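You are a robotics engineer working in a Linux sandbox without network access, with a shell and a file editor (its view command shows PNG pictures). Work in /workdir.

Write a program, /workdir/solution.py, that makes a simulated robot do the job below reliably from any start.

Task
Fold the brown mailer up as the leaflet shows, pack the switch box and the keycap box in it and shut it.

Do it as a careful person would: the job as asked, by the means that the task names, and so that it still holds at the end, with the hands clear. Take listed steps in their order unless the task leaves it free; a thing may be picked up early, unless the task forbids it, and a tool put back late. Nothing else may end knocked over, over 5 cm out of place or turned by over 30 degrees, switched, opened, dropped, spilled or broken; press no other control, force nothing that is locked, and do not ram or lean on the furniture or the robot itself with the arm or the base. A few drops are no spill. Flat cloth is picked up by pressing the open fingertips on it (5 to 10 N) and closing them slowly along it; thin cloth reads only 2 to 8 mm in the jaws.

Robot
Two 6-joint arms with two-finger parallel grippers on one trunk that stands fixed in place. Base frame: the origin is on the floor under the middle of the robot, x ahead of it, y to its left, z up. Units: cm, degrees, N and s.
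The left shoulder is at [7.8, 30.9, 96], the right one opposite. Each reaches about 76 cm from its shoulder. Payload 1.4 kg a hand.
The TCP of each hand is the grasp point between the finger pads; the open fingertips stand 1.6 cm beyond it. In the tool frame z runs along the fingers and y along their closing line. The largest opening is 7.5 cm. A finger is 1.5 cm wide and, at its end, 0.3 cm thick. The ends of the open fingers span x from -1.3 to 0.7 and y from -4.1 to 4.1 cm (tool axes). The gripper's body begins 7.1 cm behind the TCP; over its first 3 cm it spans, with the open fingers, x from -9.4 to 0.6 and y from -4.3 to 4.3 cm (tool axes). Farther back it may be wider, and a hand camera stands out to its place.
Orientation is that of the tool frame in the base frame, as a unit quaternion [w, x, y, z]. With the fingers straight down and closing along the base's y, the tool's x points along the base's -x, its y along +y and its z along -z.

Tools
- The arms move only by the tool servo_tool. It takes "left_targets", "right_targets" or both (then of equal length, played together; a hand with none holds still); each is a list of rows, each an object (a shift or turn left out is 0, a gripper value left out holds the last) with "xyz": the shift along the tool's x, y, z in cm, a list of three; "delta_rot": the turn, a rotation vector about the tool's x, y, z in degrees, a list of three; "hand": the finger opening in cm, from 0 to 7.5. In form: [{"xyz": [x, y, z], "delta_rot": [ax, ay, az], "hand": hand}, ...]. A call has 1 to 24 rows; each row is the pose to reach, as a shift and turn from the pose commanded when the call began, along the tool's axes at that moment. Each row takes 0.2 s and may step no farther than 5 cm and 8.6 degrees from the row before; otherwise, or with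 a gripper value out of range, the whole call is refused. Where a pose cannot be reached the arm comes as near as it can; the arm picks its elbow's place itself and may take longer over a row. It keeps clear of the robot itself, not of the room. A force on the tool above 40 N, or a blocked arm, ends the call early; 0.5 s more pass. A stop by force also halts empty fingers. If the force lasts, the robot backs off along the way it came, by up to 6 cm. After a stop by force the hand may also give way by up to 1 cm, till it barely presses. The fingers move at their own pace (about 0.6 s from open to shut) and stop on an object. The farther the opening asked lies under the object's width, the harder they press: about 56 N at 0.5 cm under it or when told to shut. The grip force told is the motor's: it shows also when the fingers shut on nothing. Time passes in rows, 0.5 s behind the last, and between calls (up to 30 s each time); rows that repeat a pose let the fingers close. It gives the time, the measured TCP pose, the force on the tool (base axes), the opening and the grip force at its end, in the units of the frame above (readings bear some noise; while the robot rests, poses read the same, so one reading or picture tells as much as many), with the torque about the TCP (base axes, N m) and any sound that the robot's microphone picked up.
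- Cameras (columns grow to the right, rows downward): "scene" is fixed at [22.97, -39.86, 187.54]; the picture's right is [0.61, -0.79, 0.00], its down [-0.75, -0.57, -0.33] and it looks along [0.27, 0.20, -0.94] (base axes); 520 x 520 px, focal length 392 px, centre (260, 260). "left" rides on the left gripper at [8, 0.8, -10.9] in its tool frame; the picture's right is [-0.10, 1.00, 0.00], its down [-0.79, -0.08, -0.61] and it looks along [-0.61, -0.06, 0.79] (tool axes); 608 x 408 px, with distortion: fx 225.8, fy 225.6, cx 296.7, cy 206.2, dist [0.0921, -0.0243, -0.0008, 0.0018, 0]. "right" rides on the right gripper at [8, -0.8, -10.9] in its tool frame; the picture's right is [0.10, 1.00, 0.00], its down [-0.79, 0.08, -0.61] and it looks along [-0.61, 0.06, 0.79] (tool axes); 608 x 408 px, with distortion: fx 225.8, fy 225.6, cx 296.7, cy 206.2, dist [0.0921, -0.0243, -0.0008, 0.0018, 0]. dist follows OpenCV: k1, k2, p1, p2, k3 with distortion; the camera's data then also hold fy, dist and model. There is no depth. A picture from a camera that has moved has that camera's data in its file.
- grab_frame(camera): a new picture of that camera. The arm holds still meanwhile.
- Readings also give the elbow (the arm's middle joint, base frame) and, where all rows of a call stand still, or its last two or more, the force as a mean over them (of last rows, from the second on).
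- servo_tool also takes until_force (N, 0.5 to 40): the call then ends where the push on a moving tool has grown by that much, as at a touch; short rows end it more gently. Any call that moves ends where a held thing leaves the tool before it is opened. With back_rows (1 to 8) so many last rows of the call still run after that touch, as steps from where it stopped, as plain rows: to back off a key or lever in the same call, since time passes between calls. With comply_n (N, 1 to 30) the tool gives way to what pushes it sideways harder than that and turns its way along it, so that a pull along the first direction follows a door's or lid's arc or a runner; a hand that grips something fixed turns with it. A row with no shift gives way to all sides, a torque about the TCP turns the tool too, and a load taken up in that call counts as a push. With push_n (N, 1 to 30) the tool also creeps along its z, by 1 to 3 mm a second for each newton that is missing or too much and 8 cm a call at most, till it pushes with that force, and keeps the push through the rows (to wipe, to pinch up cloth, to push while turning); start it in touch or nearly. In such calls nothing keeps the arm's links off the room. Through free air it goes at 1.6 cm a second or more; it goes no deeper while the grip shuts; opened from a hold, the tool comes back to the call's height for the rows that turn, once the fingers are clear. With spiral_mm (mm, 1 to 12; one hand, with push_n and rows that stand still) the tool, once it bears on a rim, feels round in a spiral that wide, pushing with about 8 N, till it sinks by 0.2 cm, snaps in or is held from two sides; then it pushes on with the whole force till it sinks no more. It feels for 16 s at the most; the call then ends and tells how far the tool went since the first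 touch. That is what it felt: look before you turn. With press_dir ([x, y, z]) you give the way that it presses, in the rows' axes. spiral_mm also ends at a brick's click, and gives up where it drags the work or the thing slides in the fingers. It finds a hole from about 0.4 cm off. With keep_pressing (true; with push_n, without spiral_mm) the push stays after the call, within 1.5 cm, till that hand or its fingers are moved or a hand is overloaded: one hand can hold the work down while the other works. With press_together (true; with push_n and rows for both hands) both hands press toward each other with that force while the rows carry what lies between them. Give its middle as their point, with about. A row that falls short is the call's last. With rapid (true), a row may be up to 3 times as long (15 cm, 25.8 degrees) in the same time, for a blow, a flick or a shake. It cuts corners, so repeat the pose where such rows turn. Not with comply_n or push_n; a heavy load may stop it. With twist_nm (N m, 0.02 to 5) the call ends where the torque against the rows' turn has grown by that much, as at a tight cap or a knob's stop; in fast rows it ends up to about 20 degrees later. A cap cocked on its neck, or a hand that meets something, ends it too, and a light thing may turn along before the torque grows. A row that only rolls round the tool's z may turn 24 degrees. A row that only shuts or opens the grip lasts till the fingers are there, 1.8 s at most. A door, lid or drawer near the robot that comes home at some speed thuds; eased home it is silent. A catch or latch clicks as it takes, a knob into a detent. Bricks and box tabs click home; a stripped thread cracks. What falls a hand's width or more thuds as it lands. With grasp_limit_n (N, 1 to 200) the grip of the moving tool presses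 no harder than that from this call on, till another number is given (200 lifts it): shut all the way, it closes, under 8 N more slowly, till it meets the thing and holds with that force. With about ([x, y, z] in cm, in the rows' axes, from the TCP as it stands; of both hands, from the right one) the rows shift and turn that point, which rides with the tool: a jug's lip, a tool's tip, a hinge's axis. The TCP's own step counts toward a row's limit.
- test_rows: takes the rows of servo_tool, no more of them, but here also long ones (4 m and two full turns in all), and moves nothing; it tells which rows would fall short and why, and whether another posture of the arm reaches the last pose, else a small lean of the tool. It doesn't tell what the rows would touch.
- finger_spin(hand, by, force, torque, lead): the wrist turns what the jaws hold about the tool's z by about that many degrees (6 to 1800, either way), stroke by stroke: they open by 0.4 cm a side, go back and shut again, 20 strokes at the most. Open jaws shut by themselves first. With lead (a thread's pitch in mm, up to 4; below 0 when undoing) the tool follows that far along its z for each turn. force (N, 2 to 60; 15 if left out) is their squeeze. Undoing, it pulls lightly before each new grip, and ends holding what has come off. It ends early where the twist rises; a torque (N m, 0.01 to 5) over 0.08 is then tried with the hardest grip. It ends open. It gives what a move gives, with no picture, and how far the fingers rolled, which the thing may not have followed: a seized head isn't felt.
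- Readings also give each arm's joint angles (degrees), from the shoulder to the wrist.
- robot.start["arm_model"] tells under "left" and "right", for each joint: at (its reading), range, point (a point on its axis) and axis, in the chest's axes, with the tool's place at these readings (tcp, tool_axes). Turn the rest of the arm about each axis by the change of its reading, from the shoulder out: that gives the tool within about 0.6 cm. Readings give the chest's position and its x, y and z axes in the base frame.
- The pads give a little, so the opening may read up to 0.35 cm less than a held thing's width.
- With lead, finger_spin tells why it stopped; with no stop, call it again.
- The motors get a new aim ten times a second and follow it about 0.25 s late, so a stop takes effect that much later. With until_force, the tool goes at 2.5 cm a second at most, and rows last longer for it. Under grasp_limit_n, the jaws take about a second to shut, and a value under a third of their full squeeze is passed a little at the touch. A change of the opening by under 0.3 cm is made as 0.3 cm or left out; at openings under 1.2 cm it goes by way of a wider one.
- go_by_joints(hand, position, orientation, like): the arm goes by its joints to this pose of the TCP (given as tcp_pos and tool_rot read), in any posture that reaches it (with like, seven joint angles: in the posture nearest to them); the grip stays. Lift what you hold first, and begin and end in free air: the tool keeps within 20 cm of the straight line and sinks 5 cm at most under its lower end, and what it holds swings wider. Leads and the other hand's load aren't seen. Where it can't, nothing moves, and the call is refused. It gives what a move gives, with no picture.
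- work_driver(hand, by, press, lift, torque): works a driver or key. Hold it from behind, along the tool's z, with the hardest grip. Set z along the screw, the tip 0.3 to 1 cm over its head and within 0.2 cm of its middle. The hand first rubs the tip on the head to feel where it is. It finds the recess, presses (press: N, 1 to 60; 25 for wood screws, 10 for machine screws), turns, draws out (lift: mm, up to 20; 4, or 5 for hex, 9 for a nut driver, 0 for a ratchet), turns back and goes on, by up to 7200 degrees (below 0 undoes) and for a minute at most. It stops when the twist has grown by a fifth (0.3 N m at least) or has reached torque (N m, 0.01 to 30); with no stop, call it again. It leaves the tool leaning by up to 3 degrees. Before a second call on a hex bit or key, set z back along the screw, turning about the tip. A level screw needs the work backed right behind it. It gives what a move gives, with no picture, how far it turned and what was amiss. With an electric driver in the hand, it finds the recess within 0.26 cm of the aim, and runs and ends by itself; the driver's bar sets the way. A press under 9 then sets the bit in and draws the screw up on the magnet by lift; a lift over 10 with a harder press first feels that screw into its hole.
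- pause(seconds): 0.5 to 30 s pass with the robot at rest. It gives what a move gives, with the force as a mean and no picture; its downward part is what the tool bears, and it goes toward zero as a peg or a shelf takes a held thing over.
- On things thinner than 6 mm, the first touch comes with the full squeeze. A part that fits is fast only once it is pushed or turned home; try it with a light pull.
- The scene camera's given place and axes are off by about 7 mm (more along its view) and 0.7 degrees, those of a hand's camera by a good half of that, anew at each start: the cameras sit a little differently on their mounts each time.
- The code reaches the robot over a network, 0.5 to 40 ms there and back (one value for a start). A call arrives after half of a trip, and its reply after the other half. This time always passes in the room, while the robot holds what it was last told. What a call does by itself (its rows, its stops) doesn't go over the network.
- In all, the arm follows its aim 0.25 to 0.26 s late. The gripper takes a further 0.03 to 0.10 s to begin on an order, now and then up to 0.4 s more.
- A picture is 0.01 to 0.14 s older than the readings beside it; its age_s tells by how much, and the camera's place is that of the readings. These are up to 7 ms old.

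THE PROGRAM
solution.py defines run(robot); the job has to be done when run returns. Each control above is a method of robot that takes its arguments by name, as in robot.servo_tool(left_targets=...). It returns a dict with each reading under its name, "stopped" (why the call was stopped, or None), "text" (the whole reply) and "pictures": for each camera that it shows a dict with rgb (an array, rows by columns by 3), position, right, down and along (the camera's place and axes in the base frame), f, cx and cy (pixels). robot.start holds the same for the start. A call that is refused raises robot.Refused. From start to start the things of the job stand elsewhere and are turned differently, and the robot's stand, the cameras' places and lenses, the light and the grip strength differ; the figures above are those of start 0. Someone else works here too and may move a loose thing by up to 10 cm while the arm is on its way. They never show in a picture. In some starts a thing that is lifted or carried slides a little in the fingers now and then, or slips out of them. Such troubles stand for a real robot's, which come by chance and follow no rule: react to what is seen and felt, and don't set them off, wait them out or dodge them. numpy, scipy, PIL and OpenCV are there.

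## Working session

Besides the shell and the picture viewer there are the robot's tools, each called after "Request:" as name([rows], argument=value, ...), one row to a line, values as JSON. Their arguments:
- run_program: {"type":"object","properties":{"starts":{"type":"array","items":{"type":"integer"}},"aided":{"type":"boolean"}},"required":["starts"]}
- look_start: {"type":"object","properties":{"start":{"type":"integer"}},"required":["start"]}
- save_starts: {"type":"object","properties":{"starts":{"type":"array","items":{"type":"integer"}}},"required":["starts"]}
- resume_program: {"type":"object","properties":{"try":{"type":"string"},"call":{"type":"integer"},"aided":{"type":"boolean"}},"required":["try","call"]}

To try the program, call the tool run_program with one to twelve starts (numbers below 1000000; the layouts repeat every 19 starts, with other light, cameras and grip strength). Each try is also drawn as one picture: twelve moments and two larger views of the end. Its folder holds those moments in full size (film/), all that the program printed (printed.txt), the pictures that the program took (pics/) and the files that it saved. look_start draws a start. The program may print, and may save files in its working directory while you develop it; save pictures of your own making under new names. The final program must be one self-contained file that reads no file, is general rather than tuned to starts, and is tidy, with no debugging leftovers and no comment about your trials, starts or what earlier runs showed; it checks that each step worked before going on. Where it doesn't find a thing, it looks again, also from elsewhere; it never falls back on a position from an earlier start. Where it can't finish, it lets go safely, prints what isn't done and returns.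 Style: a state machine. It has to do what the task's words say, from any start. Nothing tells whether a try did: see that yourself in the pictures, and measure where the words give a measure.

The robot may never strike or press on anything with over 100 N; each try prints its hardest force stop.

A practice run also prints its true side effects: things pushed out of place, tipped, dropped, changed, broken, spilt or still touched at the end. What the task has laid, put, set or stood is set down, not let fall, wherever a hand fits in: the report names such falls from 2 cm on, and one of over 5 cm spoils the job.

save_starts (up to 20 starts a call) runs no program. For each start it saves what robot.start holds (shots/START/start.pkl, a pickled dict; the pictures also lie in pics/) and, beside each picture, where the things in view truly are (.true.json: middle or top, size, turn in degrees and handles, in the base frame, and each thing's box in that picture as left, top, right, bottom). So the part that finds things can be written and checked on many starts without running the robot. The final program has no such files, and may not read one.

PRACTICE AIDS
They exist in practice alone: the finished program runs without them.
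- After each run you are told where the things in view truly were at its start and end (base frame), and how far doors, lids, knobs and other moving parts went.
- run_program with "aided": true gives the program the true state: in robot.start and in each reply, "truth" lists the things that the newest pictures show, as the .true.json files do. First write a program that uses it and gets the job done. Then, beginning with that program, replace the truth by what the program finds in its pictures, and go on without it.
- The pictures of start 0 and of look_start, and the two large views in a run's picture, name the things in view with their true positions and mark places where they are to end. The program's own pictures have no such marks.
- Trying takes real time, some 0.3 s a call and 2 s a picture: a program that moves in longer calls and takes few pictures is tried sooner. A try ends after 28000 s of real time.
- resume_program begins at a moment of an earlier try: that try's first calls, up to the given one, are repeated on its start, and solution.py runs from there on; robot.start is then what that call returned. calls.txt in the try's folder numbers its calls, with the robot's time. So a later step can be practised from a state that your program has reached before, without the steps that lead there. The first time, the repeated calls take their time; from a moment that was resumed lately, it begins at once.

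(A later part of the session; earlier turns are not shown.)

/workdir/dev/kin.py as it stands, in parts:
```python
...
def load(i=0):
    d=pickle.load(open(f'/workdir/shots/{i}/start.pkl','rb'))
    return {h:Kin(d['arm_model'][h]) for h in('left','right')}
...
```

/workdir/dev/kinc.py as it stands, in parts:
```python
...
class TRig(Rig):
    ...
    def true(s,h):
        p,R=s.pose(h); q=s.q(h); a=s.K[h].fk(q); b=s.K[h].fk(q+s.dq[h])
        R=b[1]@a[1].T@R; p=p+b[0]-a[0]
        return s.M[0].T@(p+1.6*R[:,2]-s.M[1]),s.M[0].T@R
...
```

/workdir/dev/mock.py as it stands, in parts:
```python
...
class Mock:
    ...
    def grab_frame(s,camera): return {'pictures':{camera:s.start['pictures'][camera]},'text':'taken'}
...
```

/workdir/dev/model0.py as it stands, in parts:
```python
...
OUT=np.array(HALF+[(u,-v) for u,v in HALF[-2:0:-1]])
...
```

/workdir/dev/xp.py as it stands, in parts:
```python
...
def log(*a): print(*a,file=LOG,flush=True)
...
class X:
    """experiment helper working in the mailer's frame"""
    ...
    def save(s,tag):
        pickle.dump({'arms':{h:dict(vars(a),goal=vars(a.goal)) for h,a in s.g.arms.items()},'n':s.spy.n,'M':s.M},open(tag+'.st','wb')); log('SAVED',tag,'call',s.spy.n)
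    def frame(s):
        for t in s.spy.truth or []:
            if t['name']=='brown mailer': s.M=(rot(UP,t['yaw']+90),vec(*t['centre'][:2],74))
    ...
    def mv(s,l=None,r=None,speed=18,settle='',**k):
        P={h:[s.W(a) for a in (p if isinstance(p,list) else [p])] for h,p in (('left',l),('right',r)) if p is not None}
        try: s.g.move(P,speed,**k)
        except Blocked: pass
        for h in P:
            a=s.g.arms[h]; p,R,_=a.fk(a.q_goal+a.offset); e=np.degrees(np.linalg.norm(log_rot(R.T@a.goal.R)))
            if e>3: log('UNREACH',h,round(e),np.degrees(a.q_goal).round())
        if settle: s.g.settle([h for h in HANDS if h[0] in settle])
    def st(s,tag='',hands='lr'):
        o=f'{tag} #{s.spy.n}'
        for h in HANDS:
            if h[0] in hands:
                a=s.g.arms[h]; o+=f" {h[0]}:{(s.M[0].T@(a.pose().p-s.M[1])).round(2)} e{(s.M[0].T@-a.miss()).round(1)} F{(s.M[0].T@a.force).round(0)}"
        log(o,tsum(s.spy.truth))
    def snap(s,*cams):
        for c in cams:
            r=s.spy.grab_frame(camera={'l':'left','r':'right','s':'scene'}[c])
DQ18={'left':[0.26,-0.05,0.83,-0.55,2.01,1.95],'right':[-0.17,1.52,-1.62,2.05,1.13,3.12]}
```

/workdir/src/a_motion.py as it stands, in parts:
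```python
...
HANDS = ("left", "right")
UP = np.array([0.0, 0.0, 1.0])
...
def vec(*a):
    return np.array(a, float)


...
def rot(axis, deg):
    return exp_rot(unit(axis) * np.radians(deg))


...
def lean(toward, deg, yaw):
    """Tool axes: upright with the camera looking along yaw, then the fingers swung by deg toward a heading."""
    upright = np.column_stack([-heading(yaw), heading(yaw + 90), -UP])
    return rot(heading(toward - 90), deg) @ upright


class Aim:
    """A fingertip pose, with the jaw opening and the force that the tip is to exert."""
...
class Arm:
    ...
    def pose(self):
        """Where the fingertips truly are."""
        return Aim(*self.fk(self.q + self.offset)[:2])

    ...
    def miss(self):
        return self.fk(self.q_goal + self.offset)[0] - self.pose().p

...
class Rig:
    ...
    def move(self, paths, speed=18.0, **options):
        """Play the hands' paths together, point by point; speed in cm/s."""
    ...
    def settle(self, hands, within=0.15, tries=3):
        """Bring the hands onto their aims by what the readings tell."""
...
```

Request:
run_program(starts=[18], aided=true)

```text
start 18: the program ran to its end; ended at 25 s after 28 calls; force stops 0; side effects: mailer is still touched; picture: runs/014_start18/film.png
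truly, at the start (base frame, cm): brown mailer middle [46.7, -5.1, 74.1], turned -65.0 degrees; switch box middle [43.2, 23.0, 74.8], turned 169.0 degrees; brown mailer inside top [47.1, -4.9, 74.3], turned -65.0 degrees; keycap box middle [44.4, -28.8, 74.8], turned -149.0 degrees; screen spray middle [44.0, 45.6, 79.5], turned -90.0 degrees; air blower middle [43.5, 52.3, 79.8], turned -90.0 degrees; red lens brush middle [43.0, 58.8, 78.8], turned -90.0 degrees; putty pot middle [52.5, 48.3, 76.9], turned -90.0 degrees; folded teal t-shirt middle [56.4, -52.6, 76.9], turned -89.0 degrees; lens fluid bottle middle [53.0, 55.3, 77.4], turned -90.0 degrees; folded black t-shirt middle [58.1, -52.1, 74.9], turned -91.0 degrees; cleaning caddy middle [53.3, 52.8, 75.2], turned -90.0 degrees; brown mailer left inner wall middle [39.2, 11.3, 74.1], turned to -0.0 degrees (shut 90.0, open 0.0); brown mailer left wall top middle [40.5, 8.5, 74.1], turned to -0.0 degrees (shut 90.0, open 0.0); brown mailer right front ear middle [44.1, -18.2, 74.1], turned to -0.0 degrees (shut 90.0, open 0.0)
truly, at the end (base frame, cm): brown mailer middle [46.8, -5.1, 74.1], turned -65.0 degrees; switch box middle [43.2, 23.0, 74.8], turned 169.0 degrees; brown mailer inside top [47.2, -4.9, 74.3], turned -65.0 degrees; keycap box middle [44.4, -28.8, 74.8], turned -149.0 degrees; brown mailer back wall middle [54.1, -1.7, 74.2], turned to 0.2 degrees (shut 90.0, open 0.0); brown mailer front wall middle [39.5, -8.5, 74.2], turned to -0.0 degrees (shut 90.0, open 0.0); brown mailer right back ear middle [58.5, -11.5, 74.2], turned to 0.0 degrees (shut 90.0, open 0.0); brown mailer right front ear middle [44.2, -18.2, 74.2], turned to 0.0 degrees (shut 90.0, open 0.0); brown mailer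 right outer wall middle [51.8, -15.8, 74.2], turned to 0.1 degrees (shut 90.0, open 0.0); brown mailer lid middle [61.3, 1.6, 74.2], turned to 0.0 degrees (shut 90.0, open 0.0); brown mailer left back ear middle [49.4, 8.0, 74.2], turned to 0.0 degrees (shut 90.0, open 0.0); brown mailer left outer wall middle [41.8, 5.5, 74.2], turned to 0.1 degrees (shut 90.0, open 0.0); brown mailer right wall top middle [53.1, -18.7, 74.2], turned to -0.0 degrees (shut 90.0, open 0.0); brown mailer right lid wing middle [65.4, -7.3, 74.2], turned to 0.0 degrees (shut 90.0, open 0.0); brown mailer left front ear middle [35.1, 1.3, 74.2], turned to -0.0 degrees (shut 90.0, open 0.0); brown mailer left wall top middle [40.5, 8.5, 74.2], turned to -0.0 degrees (shut 90.0, open 0.0)
truly, parts that move: brown mailer left inner wall turns from 90 (shut) to 0 (open) degrees: -0 at the start, -0 to -0 on the way, -0 at the end; brown mailer left wall top turns from 90 (shut) to 0 (open) degrees: -0 at the start, -0 to -0 on the way, -0 at the end; brown mailer right front ear turns from 90 (shut) to 0 (open) degrees: -0 at the start, -0 to -0 on the way, 0 at the end; brown mailer left outer wall turns from 90 (shut) to 0 (open) degrees: -0 at the start, -0 to 0.1 on the way, 0.1 at the end; brown mailer front wall turns from 90 (shut) to 0 (open) degrees: 0 at the start, 0 to 9.2 on the way, -0 at the end; brown mailer left front ear turns from 90 (shut) to 0 (open) degrees: -0 at the start, -0 to -0 on the way, -0 at the end; brown mailer left back ear turns from 90 (shut) to 0 (open) degrees: 0 at the start, 0 to 0 on the way, 0 at the end; brown mailer right outer wall turns from 90 (shut) to 0 (open) degrees: -0 at the start, -0 to 0.1 on the way, 0.1 at the end
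```

```bash
cd /workdir && dev/see 6 3
```

```text
VAR 4 6 4
c #11 l:[ 3.16 -1.92  0.14] e[-0.3  0.1 -0.3] F[-0.  3. 15.] r:[-8.82 -3.19  0.06] e[ 0.1 -0.2 -0.1] F[-12.   0.   3.] M46.8,-5.1,74.1 25 t0 
d0 #12 r:[-8.8  -3.21  0.11] e[ 0.1 -0.2 -0. ] F[-8. -0.  1.] M46.8,-5.1,74.1 25 t0 
d3 #13 r:[-8.72 -3.22  0.2 ] e[ 0.2 -0.2 -0.3] F[-8.  0. -2.] M46.8,-5.1,74.1 25 t0 
d6 #14 r:[-8.67 -3.22  0.66] e[ 0.2 -0.2 -0.1] F[-2.  0. -5.] M46.8,-5.1,74.1 25 t0 F=4 
d9 #15 r:[-8.67 -3.22  0.81] e[ 0.2 -0.2 -0.2] F[-4. -0. -3.] M46.8,-5.1,74.2 25 t0 F=6 
d12 #18 r:[-8.65 -3.12  0.95] e[ 0.1 -0.1 -0.4] F[-6. -1. -5.] M46.8,-5.1,74.2 25 t0 F=7 
d16 #19 r:[-8.62 -3.22  1.09] e[ 0.1 -0.2 -0.7] F[-6.  0. -5.] M46.8,-5.1,74.2 25 t0 F=8 
d20 #20 r:[-8.59 -3.2   1.44] e[-0.  -0.2 -0.7] F[-4. -1. -5.] M46.8,-5.1,74.2 25 t1 F=9 B=1 
d25 #23 r:[-4.7  -3.45  3.28] e[ 3.7 -0.5  0.7] F[ 1.  0. -3.] M46.8,-5.1,74.1 25 t0 
d30 #24 r:[-3.71 -3.37  3.92] e[ 4.4 -0.4  0.9] F[ 1. -0. -3.] M46.8,-5.1,74.1 25 t0 
d40 #25 r:[-3.59 -3.49  4.67] e[ 4.  -0.5  0.8] F[-5. -0. -1.] M46.8,-5.1,74.1 25 t0 
e #28 r:[-10.64  -3.29   6.11] e[ 0.1 -0.3 -0.1] F[ 2.  0. -3.] M46.8,-5.1,74.1 25 t0 
 #28 l:[ 3.2  -1.94  0.14] e[-0.3  0.1 -0.3] F[-1.  2. 14.] r:[-10.64  -3.29   6.11] e[ 0.1 -0.3 -0.1] F[ 2.  0. -3.] M46.8,-5.1,74.1 25 t0 
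```

```bash
cd /workdir && cat > tmp/lay.py <<'E'
import json,glob,numpy as np,cv2,pickle,sys
sys.path.insert(0,'dev')
from model0 import OUT
S=3.6; ims=[]
for i in range(19):
    T={}
    for f in glob.glob(f'shots/{i}/pics/*.true.json'):
        for t in json.load(open(f))['things']: T[t['name']]=t
    im=np.full((250,400,3),255,np.uint8)
    px=lambda P:np.c_[200-P[:,1]*S*.85,250-(P[:,0]-18)*S*.85].astype(np.int32)
    for n,t in T.items():
        if 'size' not in t or 'centre' not in t: continue
        a=np.radians(t['yaw']); R=np.array([[np.cos(a),-np.sin(a)],[np.sin(a),np.cos(a)]]); c=np.array(t['centre'][:2])
        if n=='brown mailer':
            a+=np.pi/2; R=np.array([[np.cos(a),-np.sin(a)],[np.sin(a),np.cos(a)]]); cv2.polylines(im,[px(OUT@R.T+c)],True,(0,80,160),2); cv2.putText(im,f"{i}: {c} {t['yaw']+90:.0f}",(5,15),0,.5,(0,0,0))
        else:
            P=np.array([[1,1],[1,-1],[-1,-1],[-1,1]])*np.array(t['size'][:2])/2@R.T+c
            cv2.polylines(im,[px(P)],True,(0,180,220) if 'switch' in n else (200,0,160) if 'keycap' in n else (120,120,120),1)
    for y in(30,-30): cv2.circle(im,tuple(map(int,px(np.array([[6,y]]))[0])),int(48*S*.85),(200,255,200))
    cv2.rectangle(im,(0,0),(399,249),(0,0,0)); ims.append(im)
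ims.append(ims[0]*0)
cv2.imwrite('tmp/a.png',np.vstack([np.hstack(ims[k:k+4]) for k in range(0,20,4)]))
E
python3 tmp/lay.py
```

```text
(no output)
```

View /workdir/tmp/a.png

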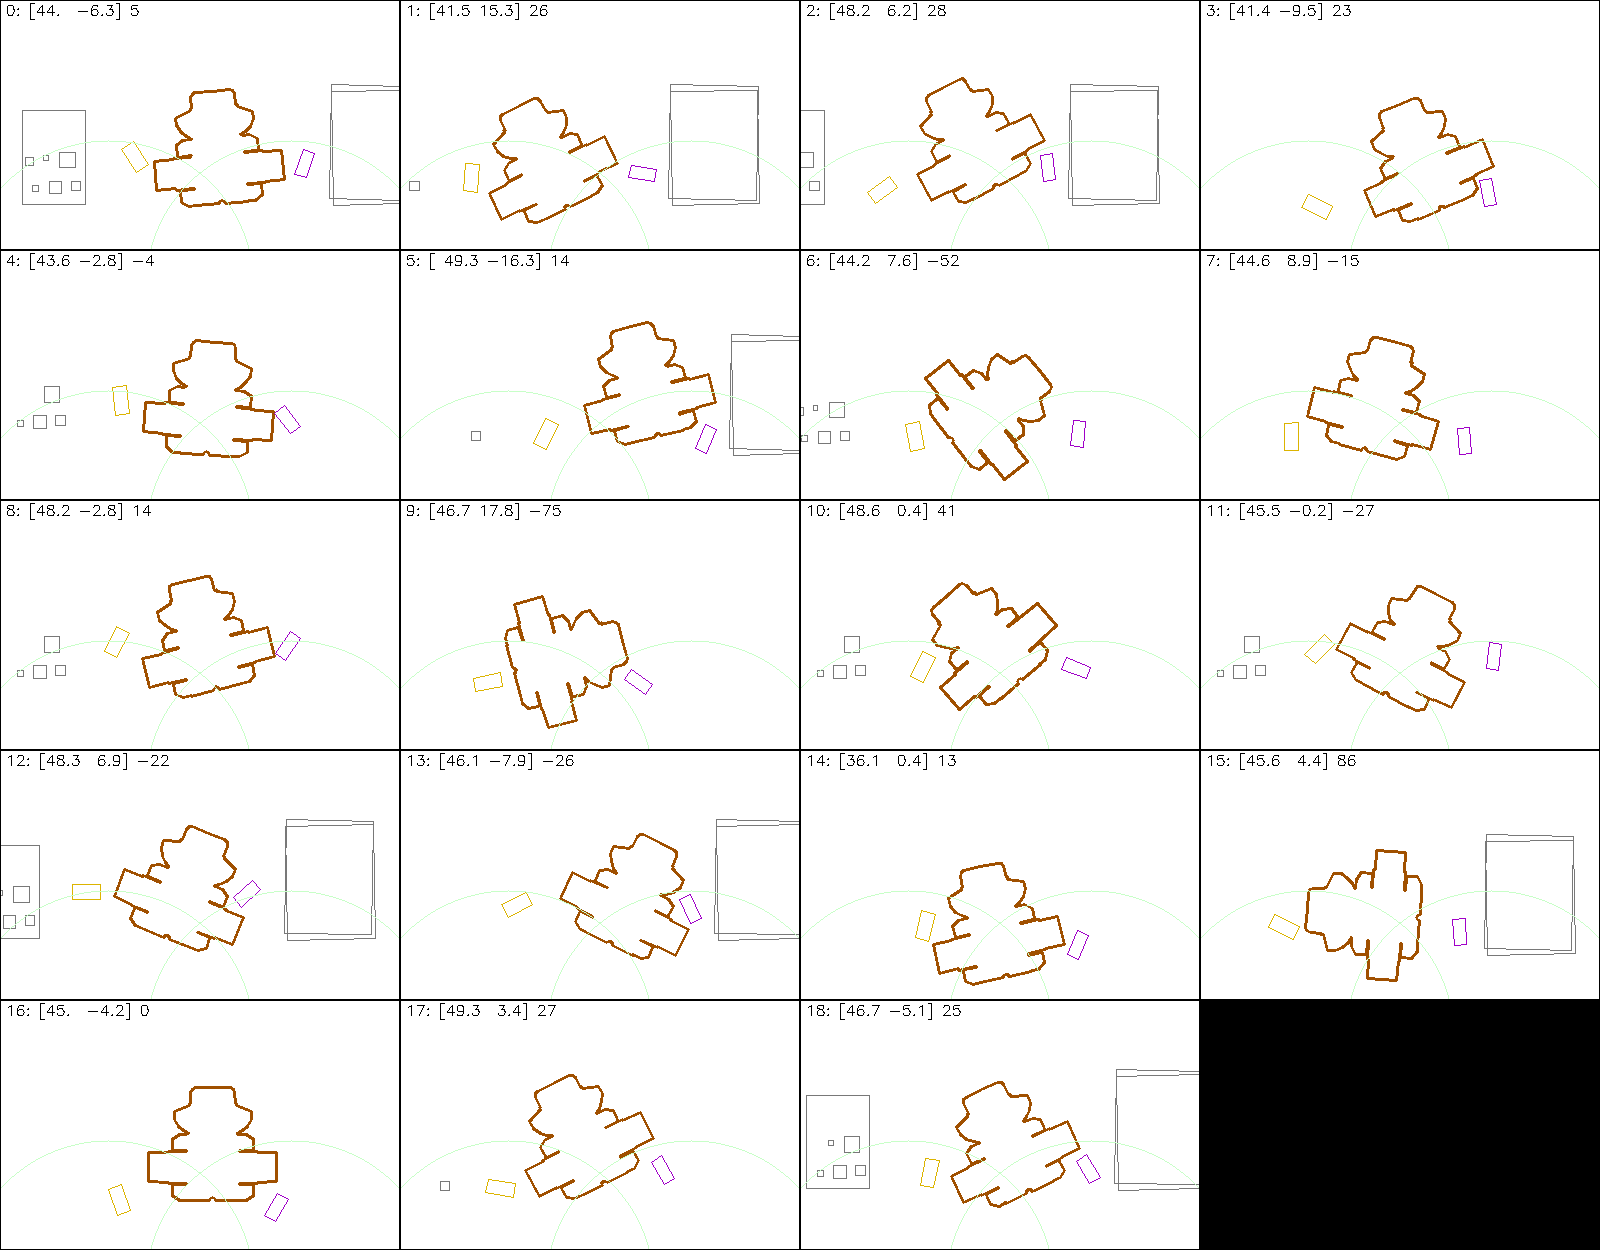

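```bash
cd /workdir && cat > dev/e2.py <<'E'
def run(robot):
    x=X(robot,DQ18)
    RH=lean(50,22,0)
    H=vec(0,3,.3)
    ln,N,g=4,4,3
    RL=lean(-90,ln,-20); RL=lean(-90,ln,0); o=(g/2+.3)*RL[:,1]*-np.sign(RL[1,1])
    P=lambda v,z,f=(0,0,0),gr=None: Aim(vec(-2.5,v,z)+o,RL,gr,f)
    x.mv(l=P(22,8,gr=g),r=Aim(H+(0,-5,10),RH,0))
    x.mv(r=Aim(H+UP,RH,0),l=P(21.8,1),settle='lr')
    x.mv(r=[Aim(H,RH),Aim(H,RH,None,(0,1,-10))],speed=2)
    x.mv(l=[P(21.8,0),P(21.8,0,(0,0,-1.5))],speed=2)
    x.mv(l=[P(21.25,0,(0,-1,-1.5)),P(21.25,0,(0,-N,-1.5))],speed=1); x.st('c')
    for th in [0,4,8,12,16,20,25,30,40,50,60]:
        c,s=np.cos(np.radians(th)),np.sin(np.radians(th)); n=N*min(1,max(0,(40-th)/20))
        x.mv(l=[P(8.85+12.1*c+.3,12.1*s,(0,-n*c-s,-n*s+c*min(1,th/10)))],speed=4); x.st(f'd{th}','l')
        if th in(12,30,60): x.snap('l','r')
    x.st()
E
dev/mk e2
```

```text
(no output)
```

Request:
run_program(starts=[18], aided=true)

```text
start 18: the program ran to its end; ended at 23 s after 25 calls; force stops 0; side effects: mailer is still touched; picture: runs/015_start18/film.png
truly, at the start (base frame, cm): brown mailer middle [46.7, -5.1, 74.1], turned -65.0 degrees; switch box middle [43.2, 23.0, 74.8], turned 169.0 degrees; brown mailer inside top [47.1, -4.9, 74.3], turned -65.0 degrees; keycap box middle [44.4, -28.8, 74.8], turned -149.0 degrees; screen spray middle [44.0, 45.6, 79.5], turned -90.0 degrees; air blower middle [43.5, 52.3, 79.8], turned -90.0 degrees; red lens brush middle [43.0, 58.8, 78.8], turned -90.0 degrees; putty pot middle [52.5, 48.3, 76.9], turned -90.0 degrees; folded teal t-shirt middle [56.4, -52.6, 76.9], turned -89.0 degrees; lens fluid bottle middle [53.0, 55.3, 77.4], turned -90.0 degrees; folded black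 t-shirt middle [58.1, -52.1, 74.9], turned -91.0 degrees; cleaning caddy middle [53.3, 52.8, 75.2], turned -90.0 degrees; brown mailer left inner wall middle [39.2, 11.3, 74.1], turned to -0.0 degrees (shut 90.0, open 0.0); brown mailer left wall top middle [40.5, 8.5, 74.1], turned to -0.0 degrees (shut 90.0, open 0.0); brown mailer right front ear middle [44.1, -18.2, 74.1], turned to -0.0 degrees (shut 90.0, open 0.0)
truly, at the end (base frame, cm): brown mailer middle [46.8, -5.1, 74.1], turned -65.0 degrees; switch box middle [43.2, 23.0, 74.8], turned 169.0 degrees; brown mailer inside top [47.1, -5.0, 74.3], turned -65.0 degrees; keycap box middle [44.4, -28.8, 74.8], turned -149.0 degrees; brown mailer front wall middle [39.5, -8.5, 74.1], turned to 0.0 degrees (shut 90.0, open 0.0); brown mailer back wall middle [54.1, -1.7, 74.1], turned to 0.0 degrees (shut 90.0, open 0.0); brown mailer left outer wall middle [41.8, 5.6, 74.2], turned to 0.5 degrees (shut 90.0, open 0.0); brown mailer left front ear middle [35.1, 1.3, 74.2], turned to 0.0 degrees (shut 90.0, open 0.0); brown mailer left back ear middle [49.4, 7.9, 74.1], turned to 0.0 degrees (shut 90.0, open 0.0); brown mailer left wall top middle [40.5, 8.5, 74.2], turned to -0.4 degrees (shut 90.0, open 0.0); brown mailer left inner wall middle [39.2, 11.3, 74.2], turned to -0.4 degrees (shut 90.0, open 0.0); brown mailer right outer wall middle [51.7, -15.8, 74.1], turned to 0.0 degrees (shut 90.0, open 0.0); brown mailer right front ear middle [44.1, -18.2, 74.2], turned to 0.0 degrees (shut 90.0, open 0.0); brown mailer right back ear middle [58.4, -11.6, 74.2], turned to 0.0 degrees (shut 90.0, open 0.0); brown mailer lid middle [61.2, 1.6, 74.2], turned to -0.0 degrees (shut 90.0, open 0.0); brown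 mailer right wall top middle [53.0, -18.7, 74.2], turned to -0.0 degrees (shut 90.0, open 0.0)
truly, parts that move: brown mailer left inner wall turns from 90 (shut) to 0 (open) degrees: -0 at the start, -0.4 to 7.9 on the way, -0.4 at the end; brown mailer left wall top turns from 90 (shut) to 0 (open) degrees: -0 at the start, -0.4 to 8.5 on the way, -0.4 at the end; brown mailer right front ear turns from 90 (shut) to 0 (open) degrees: -0 at the start, -0 to -0 on the way, 0 at the end; brown mailer left outer wall turns from 90 (shut) to 0 (open) degrees: -0 at the start, -0 to 7 on the way, 0.5 at the end; brown mailer front wall turns from 90 (shut) to 0 (open) degrees: 0 at the start, 0 to 0 on the way, 0 at the end; brown mailer left front ear turns from 90 (shut) to 0 (open) degrees: -0 at the start, -0 to -0 on the way, 0 at the end; brown mailer back wall turns from 90 (shut) to 0 (open) degrees: -0 at the start, -0 to -0 on the way, 0 at the end; brown mailer right outer wall turns from 90 (shut) to 0 (open) degrees: -0 at the start, -0 to -0 on the way, 0 at the end
```

```bash
cd /workdir && dev/see 6 3
```

```text
c #8 l:[-2.56 19.42  0.1 ] e[-0.1 -0.  -0. ] F[2. 3. 2.] r:[-0.33  2.9   0.  ] e[-0.3 -0.1 -0.3] F[-1. -1. 12.] M46.7,-5.1,74.1 25 t0 
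d0 #9 l:[-2.57 19.41  0.11] e[-0.1 -0.  -0. ] F[1. 5. 2.] M46.7,-5.1,74.1 25 t0 
d4 #10 l:[-2.53 19.37  0.86] e[-0.  -0.1 -0.1] F[-1.  6. -3.] M46.7,-5.1,74.1 25 t0 Li=1 Lt=1 Lo=2 
d8 #11 l:[-2.54 19.27  1.71] e[-0.  -0.1 -0.1] F[-0.  5. -3.] M46.7,-5.1,74.1 25 t0 Li=3 Lt=3 Lo=4 
d12 #12 l:[-2.53 19.09  2.56] e[-0.  -0.1 -0.1] F[-1.  6. -1.] M46.7,-5.1,74.1 25 t0 Li=6 Lt=6 Lo=6 
d16 #15 l:[-2.52 18.87  3.28] e[-0.  -0.1 -0.2] F[ 0.  4. -3.] M46.8,-5.1,74.1 25 t0 Li=8 Lt=8 Lo=7 
d20 #16 l:[-2.04 17.08  4.43] e[ 0.5 -1.6  0.2] F[ 0.  1. -3.] M46.8,-5.1,74.1 25 t0 
d25 #17 l:[-1.97 16.13  5.55] e[ 0.5 -2.2  0.3] F[ 1. -0. -2.] M46.8,-5.1,74.1 25 t0 
d30 #18 l:[-2.06 16.26  6.4 ] e[ 0.4 -1.6  0.2] F[ 0.  1. -4.] M46.8,-5.1,74.1 25 t0 
d40 #21 l:[-2.4  15.95  8.24] e[ 0.1 -0.7  0.3] F[-1.  3. -1.] M46.8,-5.1,74.1 25 t0 
d50 #22 l:[-2.37 14.61  9.42] e[ 0.1 -0.5  0. ] F[-5.  6.  1.] M46.8,-5.1,74.1 25 t0 
d60 #23 l:[-2.39 12.65 10.65] e[ 0.1 -0.8  0. ] F[-4.  5. -0.] M46.8,-5.1,74.1 25 t0 
 #25 l:[-2.39 12.65 10.65] e[ 0.1 -0.8  0. ] F[-4.  5. -0.] r:[-0.34  2.92 -0.01] e[-0.3 -0.1 -0.3] F[-1. -0. 12.] M46.8,-5.1,74.1 25 t0 
```

```bash
cd /workdir && cat dev/mont.py; python3 dev/mont.py 3 1 shots/18/pics/000_scene.png shots/9/pics/000_scene.png shots/14/pics/000_scene.png runs/015_start18/pics/013_left.png runs/015_start18/pics/014_right.png runs/015_start18/pics/024_left.png
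```

```text
import sys,cv2,numpy as np
def mont(files,cols=2,scale=1,out='/workdir/tmp/a.png'):
    ims=[cv2.imread(f) if isinstance(f,str) else f for f in files]
    ims=[cv2.resize(i,None,fx=scale,fy=scale,interpolation=cv2.INTER_CUBIC if scale>1 else cv2.INTER_AREA) for i in ims]
    for i,f in zip(ims,files):
        if isinstance(f,str): cv2.putText(i,f.split('/')[-1][:-4],(4,14),0,.5,(0,255,255),1)
    h=max(i.shape[0] for i in ims); w=max(i.shape[1] for i in ims); R=-(-len(ims)//cols)
    W=np.zeros((h*R,w*cols,3),'u1')
    for k,i in enumerate(ims): W[h*(k//cols):h*(k//cols)+i.shape[0],w*(k%cols):w*(k%cols)+i.shape[1]]=i
    cv2.imwrite(out,W)
if __name__=='__main__': mont(sys.argv[3:],int(sys.argv[1]),float(sys.argv[2]))[ WARN:0@0.025] global loadsave.cpp:275 findDecoder imread_('runs/015_start18/pics/013_left.png'): can't open/read file: check file path/integrity
[ WARN:0@0.025] global loadsave.cpp:275 findDecoder imread_('runs/015_start18/pics/014_right.png'): can't open/read file: check file path/integrity
[ WARN:0@0.025] global loadsave.cpp:275 findDecoder imread_('runs/015_start18/pics/024_left.png'): can't open/read file: check file path/integrity
Traceback (most recent call last):
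  File "/workdir/dev/mont.py", line 11, in <module>
    if __name__=='__main__': mont(sys.argv[3:],int(sys.argv[1]),float(sys.argv[2]))
                             ~~~~^^^^^^^^^^^^^^^^^^^^^^^^^^^^^^^^^^^^^^^^^^^^^^^^^^
  File "/workdir/dev/mont.py", line 4, in mont
    ims=[cv2.resize(i,None,fx=scale,fy=scale,interpolation=cv2.INTER_CUBIC if scale>1 else cv2.INTER_AREA) for i in ims]
         ~~~~~~~~~~^^^^^^^^^^^^^^^^^^^^^^^^^^^^^^^^^^^^^^^^^^^^^^^^^^^^^^^^^^^^^^^^^^^^^^^^^^^^^^^^^^^^^^^
cv2.error: OpenCV(4.12.0) /io/opencv/modules/imgproc/src/resize.cpp:4208: error: (-215:Assertion failed) !ssize.empty() in function 'resize'
```

View /workdir/tmp/a.png

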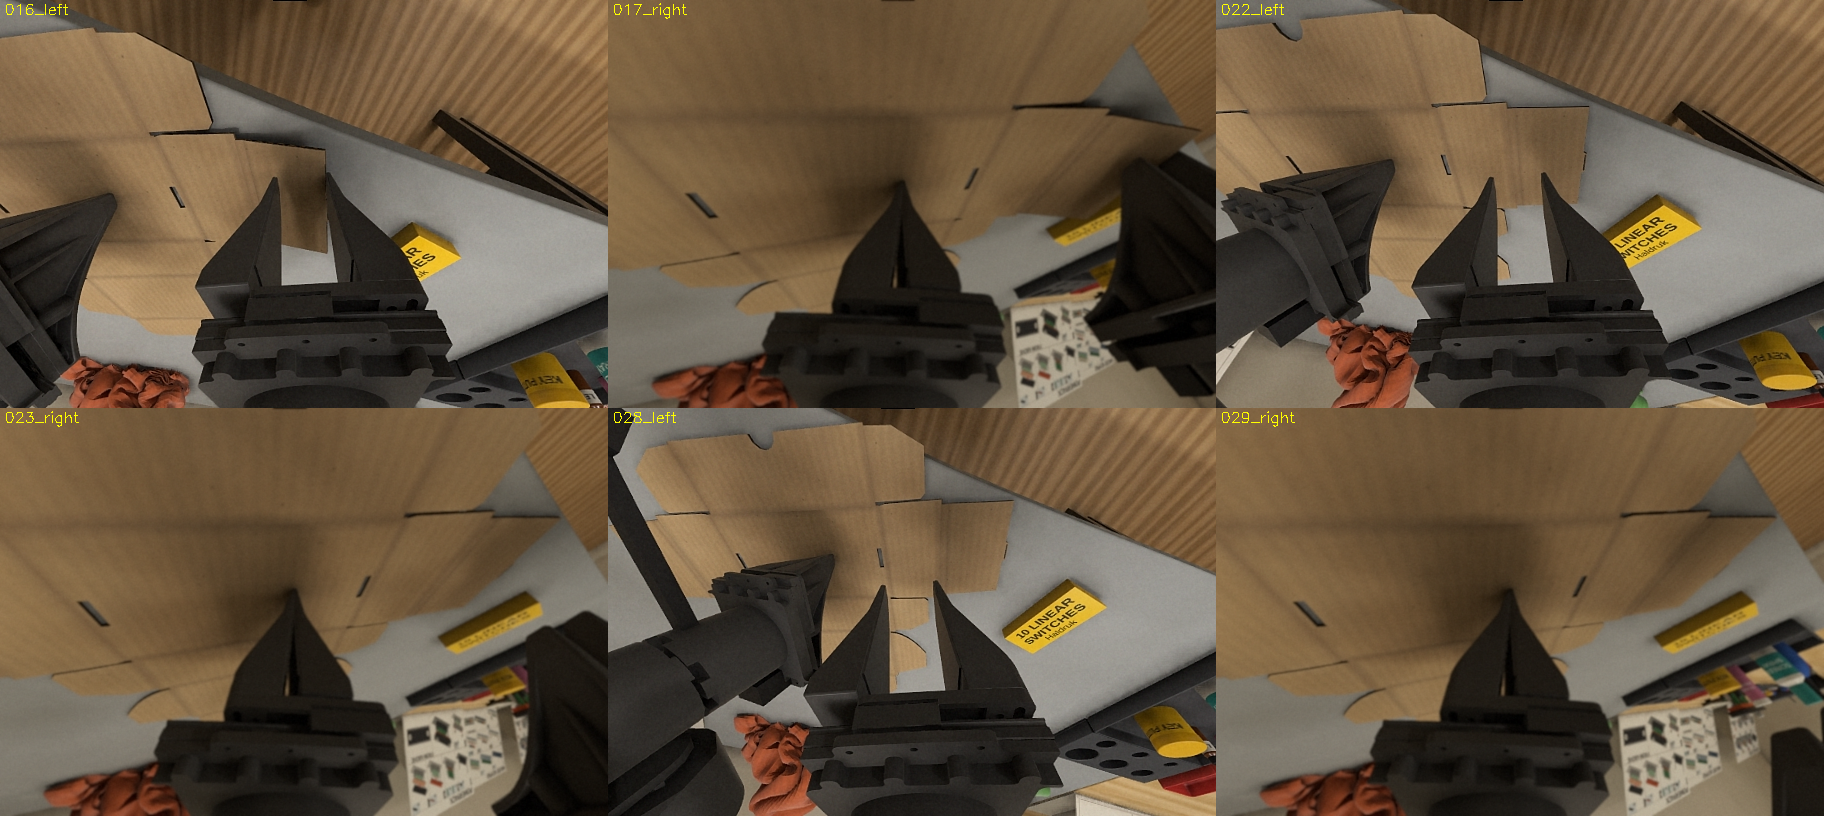

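```bash
cd /workdir && cat > dev/e3.py <<'E'
def drag(x,c,yaw,F=4):
    R0,c0=x.M; y0=np.degrees(np.arctan2(R0[1,0],R0[0,0])); c=vec(*c,74)
    RS={'left':lean(-50,25,-50),'right':lean(50,25,50)}; sg={'left':1,'right':-1}
    at=lambda h,s,z,f=0:Aim(c0+s*(c-c0)+rot(UP,y0+s*(yaw-y0))@vec(2,10*sg[h],z),RS[h],0,(0,0,-f))
    g=x.g
    g.move({h:[at(h,0,8),at(h,0,1.2)] for h in HANDS}); g.settle(HANDS)
    g.move({h:[at(h,0,.3),at(h,0,.3,F)] for h in HANDS},2)
    g.move({h:[at(h,s,.3,F) for s in (.25,.5,.75,1)] for h in HANDS},5)
    for k in range(2):
        for h in HANDS:
            a=g.arms[h]; m=a.miss(); log(h,m.round(2))
        g.move({h:Aim(g.arms[h].goal.p,RS[h],0,g.arms[h].goal.force+1.2*g.arms[h].miss()*(1,1,0)) for h in HANDS},2)
    g.move({h:[Aim(g.arms[h].pose().p,RS[h]),Aim(g.arms[h].pose().p+6*UP,RS[h])] for h in HANDS},8)
    x.snap('l'); x.frame(); x.st('dragged')
def run(robot):
    x=X(robot,DQ18)
    drag(x,(38.5,0),0); x.save('a')
    RH=lean(-75,25,-75); H=vec(-2,5,.3)
    x.mv(l=Aim(H+UP,RH,0),r=Aim((-14,-4,6),lean(0,20,90),0),settle='l')
    x.mv(l=[Aim(H,RH),Aim(H,RH,None,(0,0,-10))],speed=2)
    RR=lean(20,25,90)
    def P(th,r=5.0,d=.45):
        c,s=np.cos(np.radians(th)),np.sin(np.radians(th))
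        return Aim((-5.15-r*c-d*s,-3,.15+r*s-d*c),RR,0)
    x.mv(r=[Aim((-13,-3,-1.5),RR,0),Aim((-11.3,-3,-1.5),RR)],speed=6); x.st('under'); x.snap('r')
    x.mv(r=[Aim((-10.6,-3,-.8),RR)],speed=3); x.st('t')
    for th in [10,20,30,45,60,75,90]:
        x.mv(r=P(th,4.5),speed=4); x.st(f'd{th}','r')
        if th in (30,90): x.snap('r','l')
    x.mv(r=P(40,4.5),speed=4); x.st('back')
    for m in (100,110,120,130):
        x.mv(r=[P(t,4.5) for t in (70,90,m)],speed=4); x.st(f'd{m}','r')
        x.mv(r=[P(t,4.5) for t in (90,70,50)],speed=4); x.st(f'back','r')
    x.snap('r','l')
E
dev/mk e3
```

```text
(no output)
```

Request:
run_program(starts=[18], aided=true)

```text
start 18: the program ran to its end; ended at 46 s after 38 calls; force stops 0; side effects: mailer is still touched; picture: runs/016_start18/film.png
truly, at the start (base frame, cm): brown mailer middle [46.7, -5.1, 74.1], turned -65.0 degrees; switch box middle [43.2, 23.0, 74.8], turned 169.0 degrees; brown mailer inside top [47.1, -4.9, 74.3], turned -65.0 degrees; keycap box middle [44.4, -28.8, 74.8], turned -149.0 degrees; screen spray middle [44.0, 45.6, 79.5], turned -90.0 degrees; air blower middle [43.5, 52.3, 79.8], turned -90.0 degrees; red lens brush middle [43.0, 58.8, 78.8], turned -90.0 degrees; putty pot middle [52.5, 48.3, 76.9], turned -90.0 degrees; folded teal t-shirt middle [56.4, -52.6, 76.9], turned -89.0 degrees; lens fluid bottle middle [53.0, 55.3, 77.4], turned -90.0 degrees; folded black t-shirt middle [58.1, -52.1, 74.9], turned -91.0 degrees; cleaning caddy middle [53.3, 52.8, 75.2], turned -90.0 degrees; brown mailer left inner wall middle [39.2, 11.3, 74.1], turned to -0.0 degrees (shut 90.0, open 0.0); brown mailer left wall top middle [40.5, 8.5, 74.1],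 turned to -0.0 degrees (shut 90.0, open 0.0); brown mailer right front ear middle [44.1, -18.2, 74.1], turned to -0.0 degrees (shut 90.0, open 0.0)
truly, at the end (base frame, cm): brown mailer middle [41.4, -2.0, 74.1], turned -77.0 degrees; switch box middle [43.2, 23.0, 74.8], turned 169.0 degrees; brown mailer inside top [41.8, -2.0, 74.3], turned -77.0 degrees; keycap box middle [43.8, -29.1, 74.8], turned -144.0 degrees; brown mailer front wall middle [33.6, -3.8, 74.2], turned to 0.7 degrees (shut 90.0, open 0.0); brown mailer left outer wall middle [38.9, 9.4, 74.2], turned to 0.1 degrees (shut 90.0, open 0.0); brown mailer left front ear middle [31.4, 6.7, 74.2], turned to 0.0 degrees (shut 90.0, open 0.0); brown mailer right front ear middle [36.1, -14.3, 74.2], turned to 0.0 degrees (shut 90.0, open 0.0); brown mailer left wall top middle [38.2, 12.6, 74.2], turned to 0.1 degrees (shut 90.0, open 0.0); brown mailer left back ear middle [46.8, 10.2, 74.2], turned to 0.0 degrees (shut 90.0, open 0.0); brown mailer back wall middle [49.3, -0.3, 74.2], turned to 0.0 degrees (shut 90.0, open 0.0); brown mailer left inner wall middle [37.5, 15.6, 74.2], turned to 0.0 degrees (shut 90.0, open 0.0); brown mailer right outer wall middle [44.0, -13.5, 74.2], turned to 0.0 degrees (shut 90.0, open 0.0); brown mailer right wall top middle [44.7, -16.7, 74.2], turned to 0.1 degrees (shut 90.0, open 0.0); brown mailer right inner wall middle [45.4, -19.7, 74.2], turned to 0.0 degrees (shut 90.0, open 0.0); brown mailer left lid wing middle [54.9, 11.0, 74.2], turned to 0.0 degrees (shut 90.0, open 0.0)
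truly, parts that move: brown mailer left inner wall turns from 90 (shut) to 0 (open) degrees: -0 at the start, -0 to -0 on the way, 0 at the end; brown mailer left wall top turns from 90 (shut) to 0 (open) degrees: -0 at the start, -0 to 0.1 on the way, 0.1 at the end; brown mailer right front ear turns from 90 (shut) to 0 (open) degrees: -0 at the start, -0 to -0 on the way, 0 at the end; brown mailer right outer wall turns from 90 (shut) to 0 (open) degrees: -0 at the start, -0 to -0 on the way, 0 at the end; brown mailer left outer wall turns from 90 (shut) to 0 (open) degrees: -0 at the start, -0 to 0.1 on the way, 0.1 at the end; brown mailer right wall top turns from 90 (shut) to 0 (open) degrees: -0 at the start, -0 to 0.1 on the way, 0.1 at the end; brown mailer left back ear turns from 90 (shut) to 0 (open) degrees: 0 at the start, 0 to 0 on the way, 0 at the end; brown mailer right back ear turns from 90 (shut) to 0 (open) degrees: 0 at the start, 0 to 0 on the way, 0 at the end
```

```bash
cd /workdir && dev/see 6 3 60 0.8
```

```text
left [-0.12  0.64 -0.17]
right [-0.38  0.39 -0.17]
left [-0.1   0.53 -0.13]
right [-0.34  0.35 -0.14]
dragged #10 l:[ 1.67 11.49  6.6 ] e[-0.  -0.1  0.2] F[-0.  1. -2.] r:[-2.33 -7.98  6.77] e[-0.  -0.2  0.3] F[-0.  1. -2.] M41.3,-2.1,74.2 12 t0 
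SAVED a call 10
under #14 l:[-2.13  5.21  0.31] e[-0.1  0.2  0. ] F[ 0.  3. 13.] r:[-11.31  -2.98  -1.46] e[-0.  0.  0.] F[-3. -2.  2.] M41.3,-2.1,74.1 12 t0 
t #16 l:[-2.12  5.22  0.31] e[-0.1  0.2  0. ] F[-1.  1. 13.] r:[-10.93  -3.    -0.97] e[-0.3 -0.  -0.2] F[ 1.  4. -5.] M41.3,-2.1,74.1 12 t0 F=2 
d10 #17 r:[-10.89  -3.15  -0.24] e[-1.2 -0.1 -0.7] F[-2. -0. -5.] M41.3,-2.1,74.1 12 t0 F=7 
d20 #18 r:[-10.89  -3.28   0.44] e[-1.4 -0.3 -0.8] F[-2.  1. -5.] M41.4,-2.1,74.1 12 t0 F=7 
d30 #19 r:[-9.45 -2.72  2.15] e[-0.2  0.3  0.1] F[-0.  1. -2.] M41.4,-2.1,74.1 13 t0 F=1 
d45 #22 r:[-8.59 -2.57  3.27] e[0.1 0.4 0.3] F[ 1.  1. -2.] M41.4,-2.1,74.1 13 t0 F=1 
d60 #23 r:[-7.88 -2.86  4.08] e[-0.1  0.1  0.3] F[-1.  1. -2.] M41.4,-2.1,74.1 13 t0 F=1 
d75 #24 r:[-6.83 -2.87  4.49] e[-0.1  0.1  0.1] F[-3. -1.  1.] M41.4,-2.1,74.1 13 t0 F=1 
d90 #25 r:[-5.73 -2.92  4.74] e[-0.1  0.1  0.1] F[-3. -3.  0.] M41.4,-2.1,74.1 13 t0 F=1 
back #28 l:[-2.08  5.16  0.31] e[-0.1  0.2  0. ] F[-1.  1. 14.] r:[-9.04 -2.99  2.93] e[-0.2  0.   0.2] F[2. 1. 1.] M41.4,-2.1,74.1 13 t0 F=1 
d100 #29 r:[-4.97 -2.98  4.71] e[-0.2  0.   0. ] F[-3. -1.  0.] M41.4,-2.1,74.1 13 t0 F=1 
back #30 r:[-8.59 -2.99  3.43] e[-0.2  0.   0.1] F[-1. -2. -0.] M41.4,-2.1,74.1 13 t0 F=1 
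d110 #31 r:[-4.82 -3.06  4.4 ] e[-0.8 -0.1 -0.1] F[-8. -2.  3.] M41.4,-2.1,74.1 13 t0 F=1 
back #32 r:[-8.54 -2.96  3.31] e[-0.2  0.   0. ] F[ 4.  3. -2.] M41.4,-2.1,74.1 13 t0 F=1 
d120 #33 r:[-4.85 -3.07  3.99] e[-1.6 -0.1 -0.3] F[-10.  -3.   4.] M41.4,-2.1,74.1 13 t0 F=1 
back #34 r:[-8.53 -3.2   3.44] e[-0.1 -0.2  0.1] F[ 1. -0. -3.] M41.4,-2.1,74.1 13 t0 F=1 
d130 #35 r:[-4.82 -3.13  3.85] e[-2.2 -0.1 -0. ] F[-13.  -5.   8.] M41.4,-2.0,74.1 13 t0 F=1 
back #36 r:[-8.54 -3.09  3.34] e[-0.2 -0.1  0. ] F[1. 0. 0.] M41.4,-2.0,74.1 13 t0 F=1 
```

View /workdir/tmp/a.png

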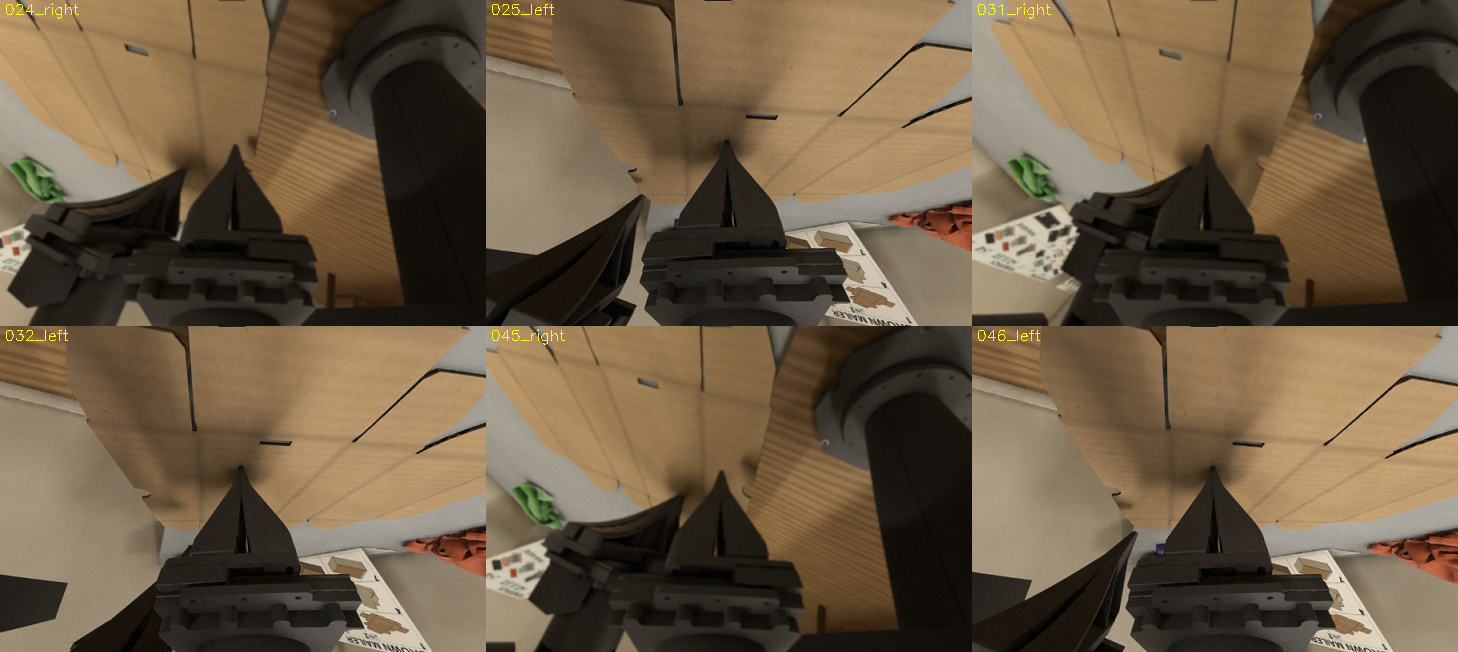

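```bash
cd /workdir && cat > dev/e4.py <<'E'
def run(robot):
    x=X(robot,DQ18); x.M=(np.eye(3),vec(0,0,74)); out=[]
    def shot():
        pic=x.spy.grab_frame(camera='left')['pictures']['left']; out.append((pic,{h:(a.pose().p,a.pose().R,a.gap,a.reading) for h,a in x.g.arms.items()}))
    x.mv(l=Aim((36,14,25),lean(-90,35,90-180),7.5),r=Aim((34,-12,20),lean(0,0,0),0),settle='lr'); shot()
    x.mv(l=Aim((36,8,25),lean(-90,75,-90),7.5),settle='l'); shot()
    x.mv(l=Aim((36,2,33),lean(-90,90,-90),7.5),settle='l'); shot()
    x.mv(r=Aim((36,-16,20),lean(0,0,90),0),settle='r'); shot()
    x.mv(r=Aim((36,-16,20),lean(0,0,90),7.5),settle='r'); x.mv(r=Aim((36,-16,20),lean(0,0,90),7.5)); shot()
    x.mv(r=Aim((36,-22,20),lean(0,0,-70),7.5),settle='r'); shot()
    pickle.dump(out,open('shots.pk','wb'))
E
dev/mk e4
```

```text
(no output)
```

Request:
run_program(starts=[18], aided=true)

```text
start 18: the program ran to its end; ended at 25 s after 23 calls; force stops 0; side effects: none; picture: runs/017_start18/film.png
truly, at the start (base frame, cm): brown mailer middle [46.7, -5.1, 74.1], turned -65.0 degrees; switch box middle [43.2, 23.0, 74.8], turned 169.0 degrees; brown mailer inside top [47.1, -4.9, 74.3], turned -65.0 degrees; keycap box middle [44.4, -28.8, 74.8], turned -149.0 degrees; screen spray middle [44.0, 45.6, 79.5], turned -90.0 degrees; air blower middle [43.5, 52.3, 79.8], turned -90.0 degrees; red lens brush middle [43.0, 58.8, 78.8], turned -90.0 degrees; putty pot middle [52.5, 48.3, 76.9], turned -90.0 degrees; folded teal t-shirt middle [56.4, -52.6, 76.9], turned -89.0 degrees; lens fluid bottle middle [53.0, 55.3, 77.4], turned -90.0 degrees; folded black t-shirt middle [58.1, -52.1, 74.9], turned -91.0 degrees; cleaning caddy middle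 [53.3, 52.8, 75.2], turned -90.0 degrees; brown mailer left inner wall middle [39.2, 11.3, 74.1], turned to -0.0 degrees (shut 90.0, open 0.0); brown mailer left wall top middle [40.5, 8.5, 74.1], turned to -0.0 degrees (shut 90.0, open 0.0); brown mailer right front ear middle [44.1, -18.2, 74.1], turned to -0.0 degrees (shut 90.0, open 0.0)
truly, at the end (base frame, cm): brown mailer middle [46.7, -5.1, 74.1], turned -65.0 degrees; switch box middle [43.2, 23.0, 74.8], turned 169.0 degrees; keycap box middle [44.4, -28.8, 74.8], turned -149.0 degrees; brown mailer right front ear middle [44.1, -18.2, 74.1], turned to -0.0 degrees (shut 90.0, open 0.0); brown mailer front wall middle [39.5, -8.5, 74.1], turned to 0.0 degrees (shut 90.0, open 0.0); brown mailer right outer wall middle [51.7, -15.8, 74.1], turned to -0.0 degrees (shut 90.0, open 0.0); brown mailer right wall top middle [53.0, -18.7, 74.1], turned to -0.0 degrees (shut 90.0, open 0.0); brown mailer right inner wall middle [54.3, -21.6, 74.1], turned to -0.0 degrees (shut 90.0, open 0.0); brown mailer right back ear middle [58.4, -11.6, 74.1], turned to 0.0 degrees (shut 90.0, open 0.0); brown mailer left outer wall middle [41.8, 5.6, 74.1], turned to -0.0 degrees (shut 90.0, open 0.0); brown mailer left wall top middle [40.5, 8.5, 74.1], turned to -0.0 degrees (shut 90.0, open 0.0); brown mailer left inner wall middle [39.2, 11.3, 74.1], turned to -0.0 degrees (shut 90.0, open 0.0); brown mailer back wall middle [54.1, -1.7, 74.1], turned to -0.0 degrees (shut 90.0, open 0.0); brown mailer left back ear middle [49.4, 7.9, 74.1], turned to 0.0 degrees (shut 90.0, open 0.0); brown mailer right lid wing middle [65.4, -7.3, 74.1], turned to 0.0 degrees (shut 90.0, open 0.0); brown mailer left lid wing middle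 [57.1, 10.5, 74.1], turned to 0.0 degrees (shut 90.0, open 0.0)
truly, parts that move: brown mailer left inner wall turns from 90 (shut) to 0 (open) degrees: -0 at the start, -0 to -0 on the way, -0 at the end; brown mailer left wall top turns from 90 (shut) to 0 (open) degrees: -0 at the start, -0 to -0 on the way, -0 at the end; brown mailer right front ear turns from 90 (shut) to 0 (open) degrees: -0 at the start, -0 to -0 on the way, -0 at the end; brown mailer front wall turns from 90 (shut) to 0 (open) degrees: 0 at the start, 0 to 0 on the way, 0 at the end; brown mailer left front ear turns from 90 (shut) to 0 (open) degrees: -0 at the start, -0 to -0 on the way, -0 at the end; brown mailer right outer wall turns from 90 (shut) to 0 (open) degrees: -0 at the start, -0 to -0 on the way, -0 at the end; brown mailer left outer wall turns from 90 (shut) to 0 (open) degrees: -0 at the start, -0 to -0 on the way, -0 at the end; brown mailer right wall top turns from 90 (shut) to 0 (open) degrees: -0 at the start, -0 to -0 on the way, -0 at the end
```

```bash
cd /workdir && dev/see 6 3 60 1
```

```text
(no output)
```

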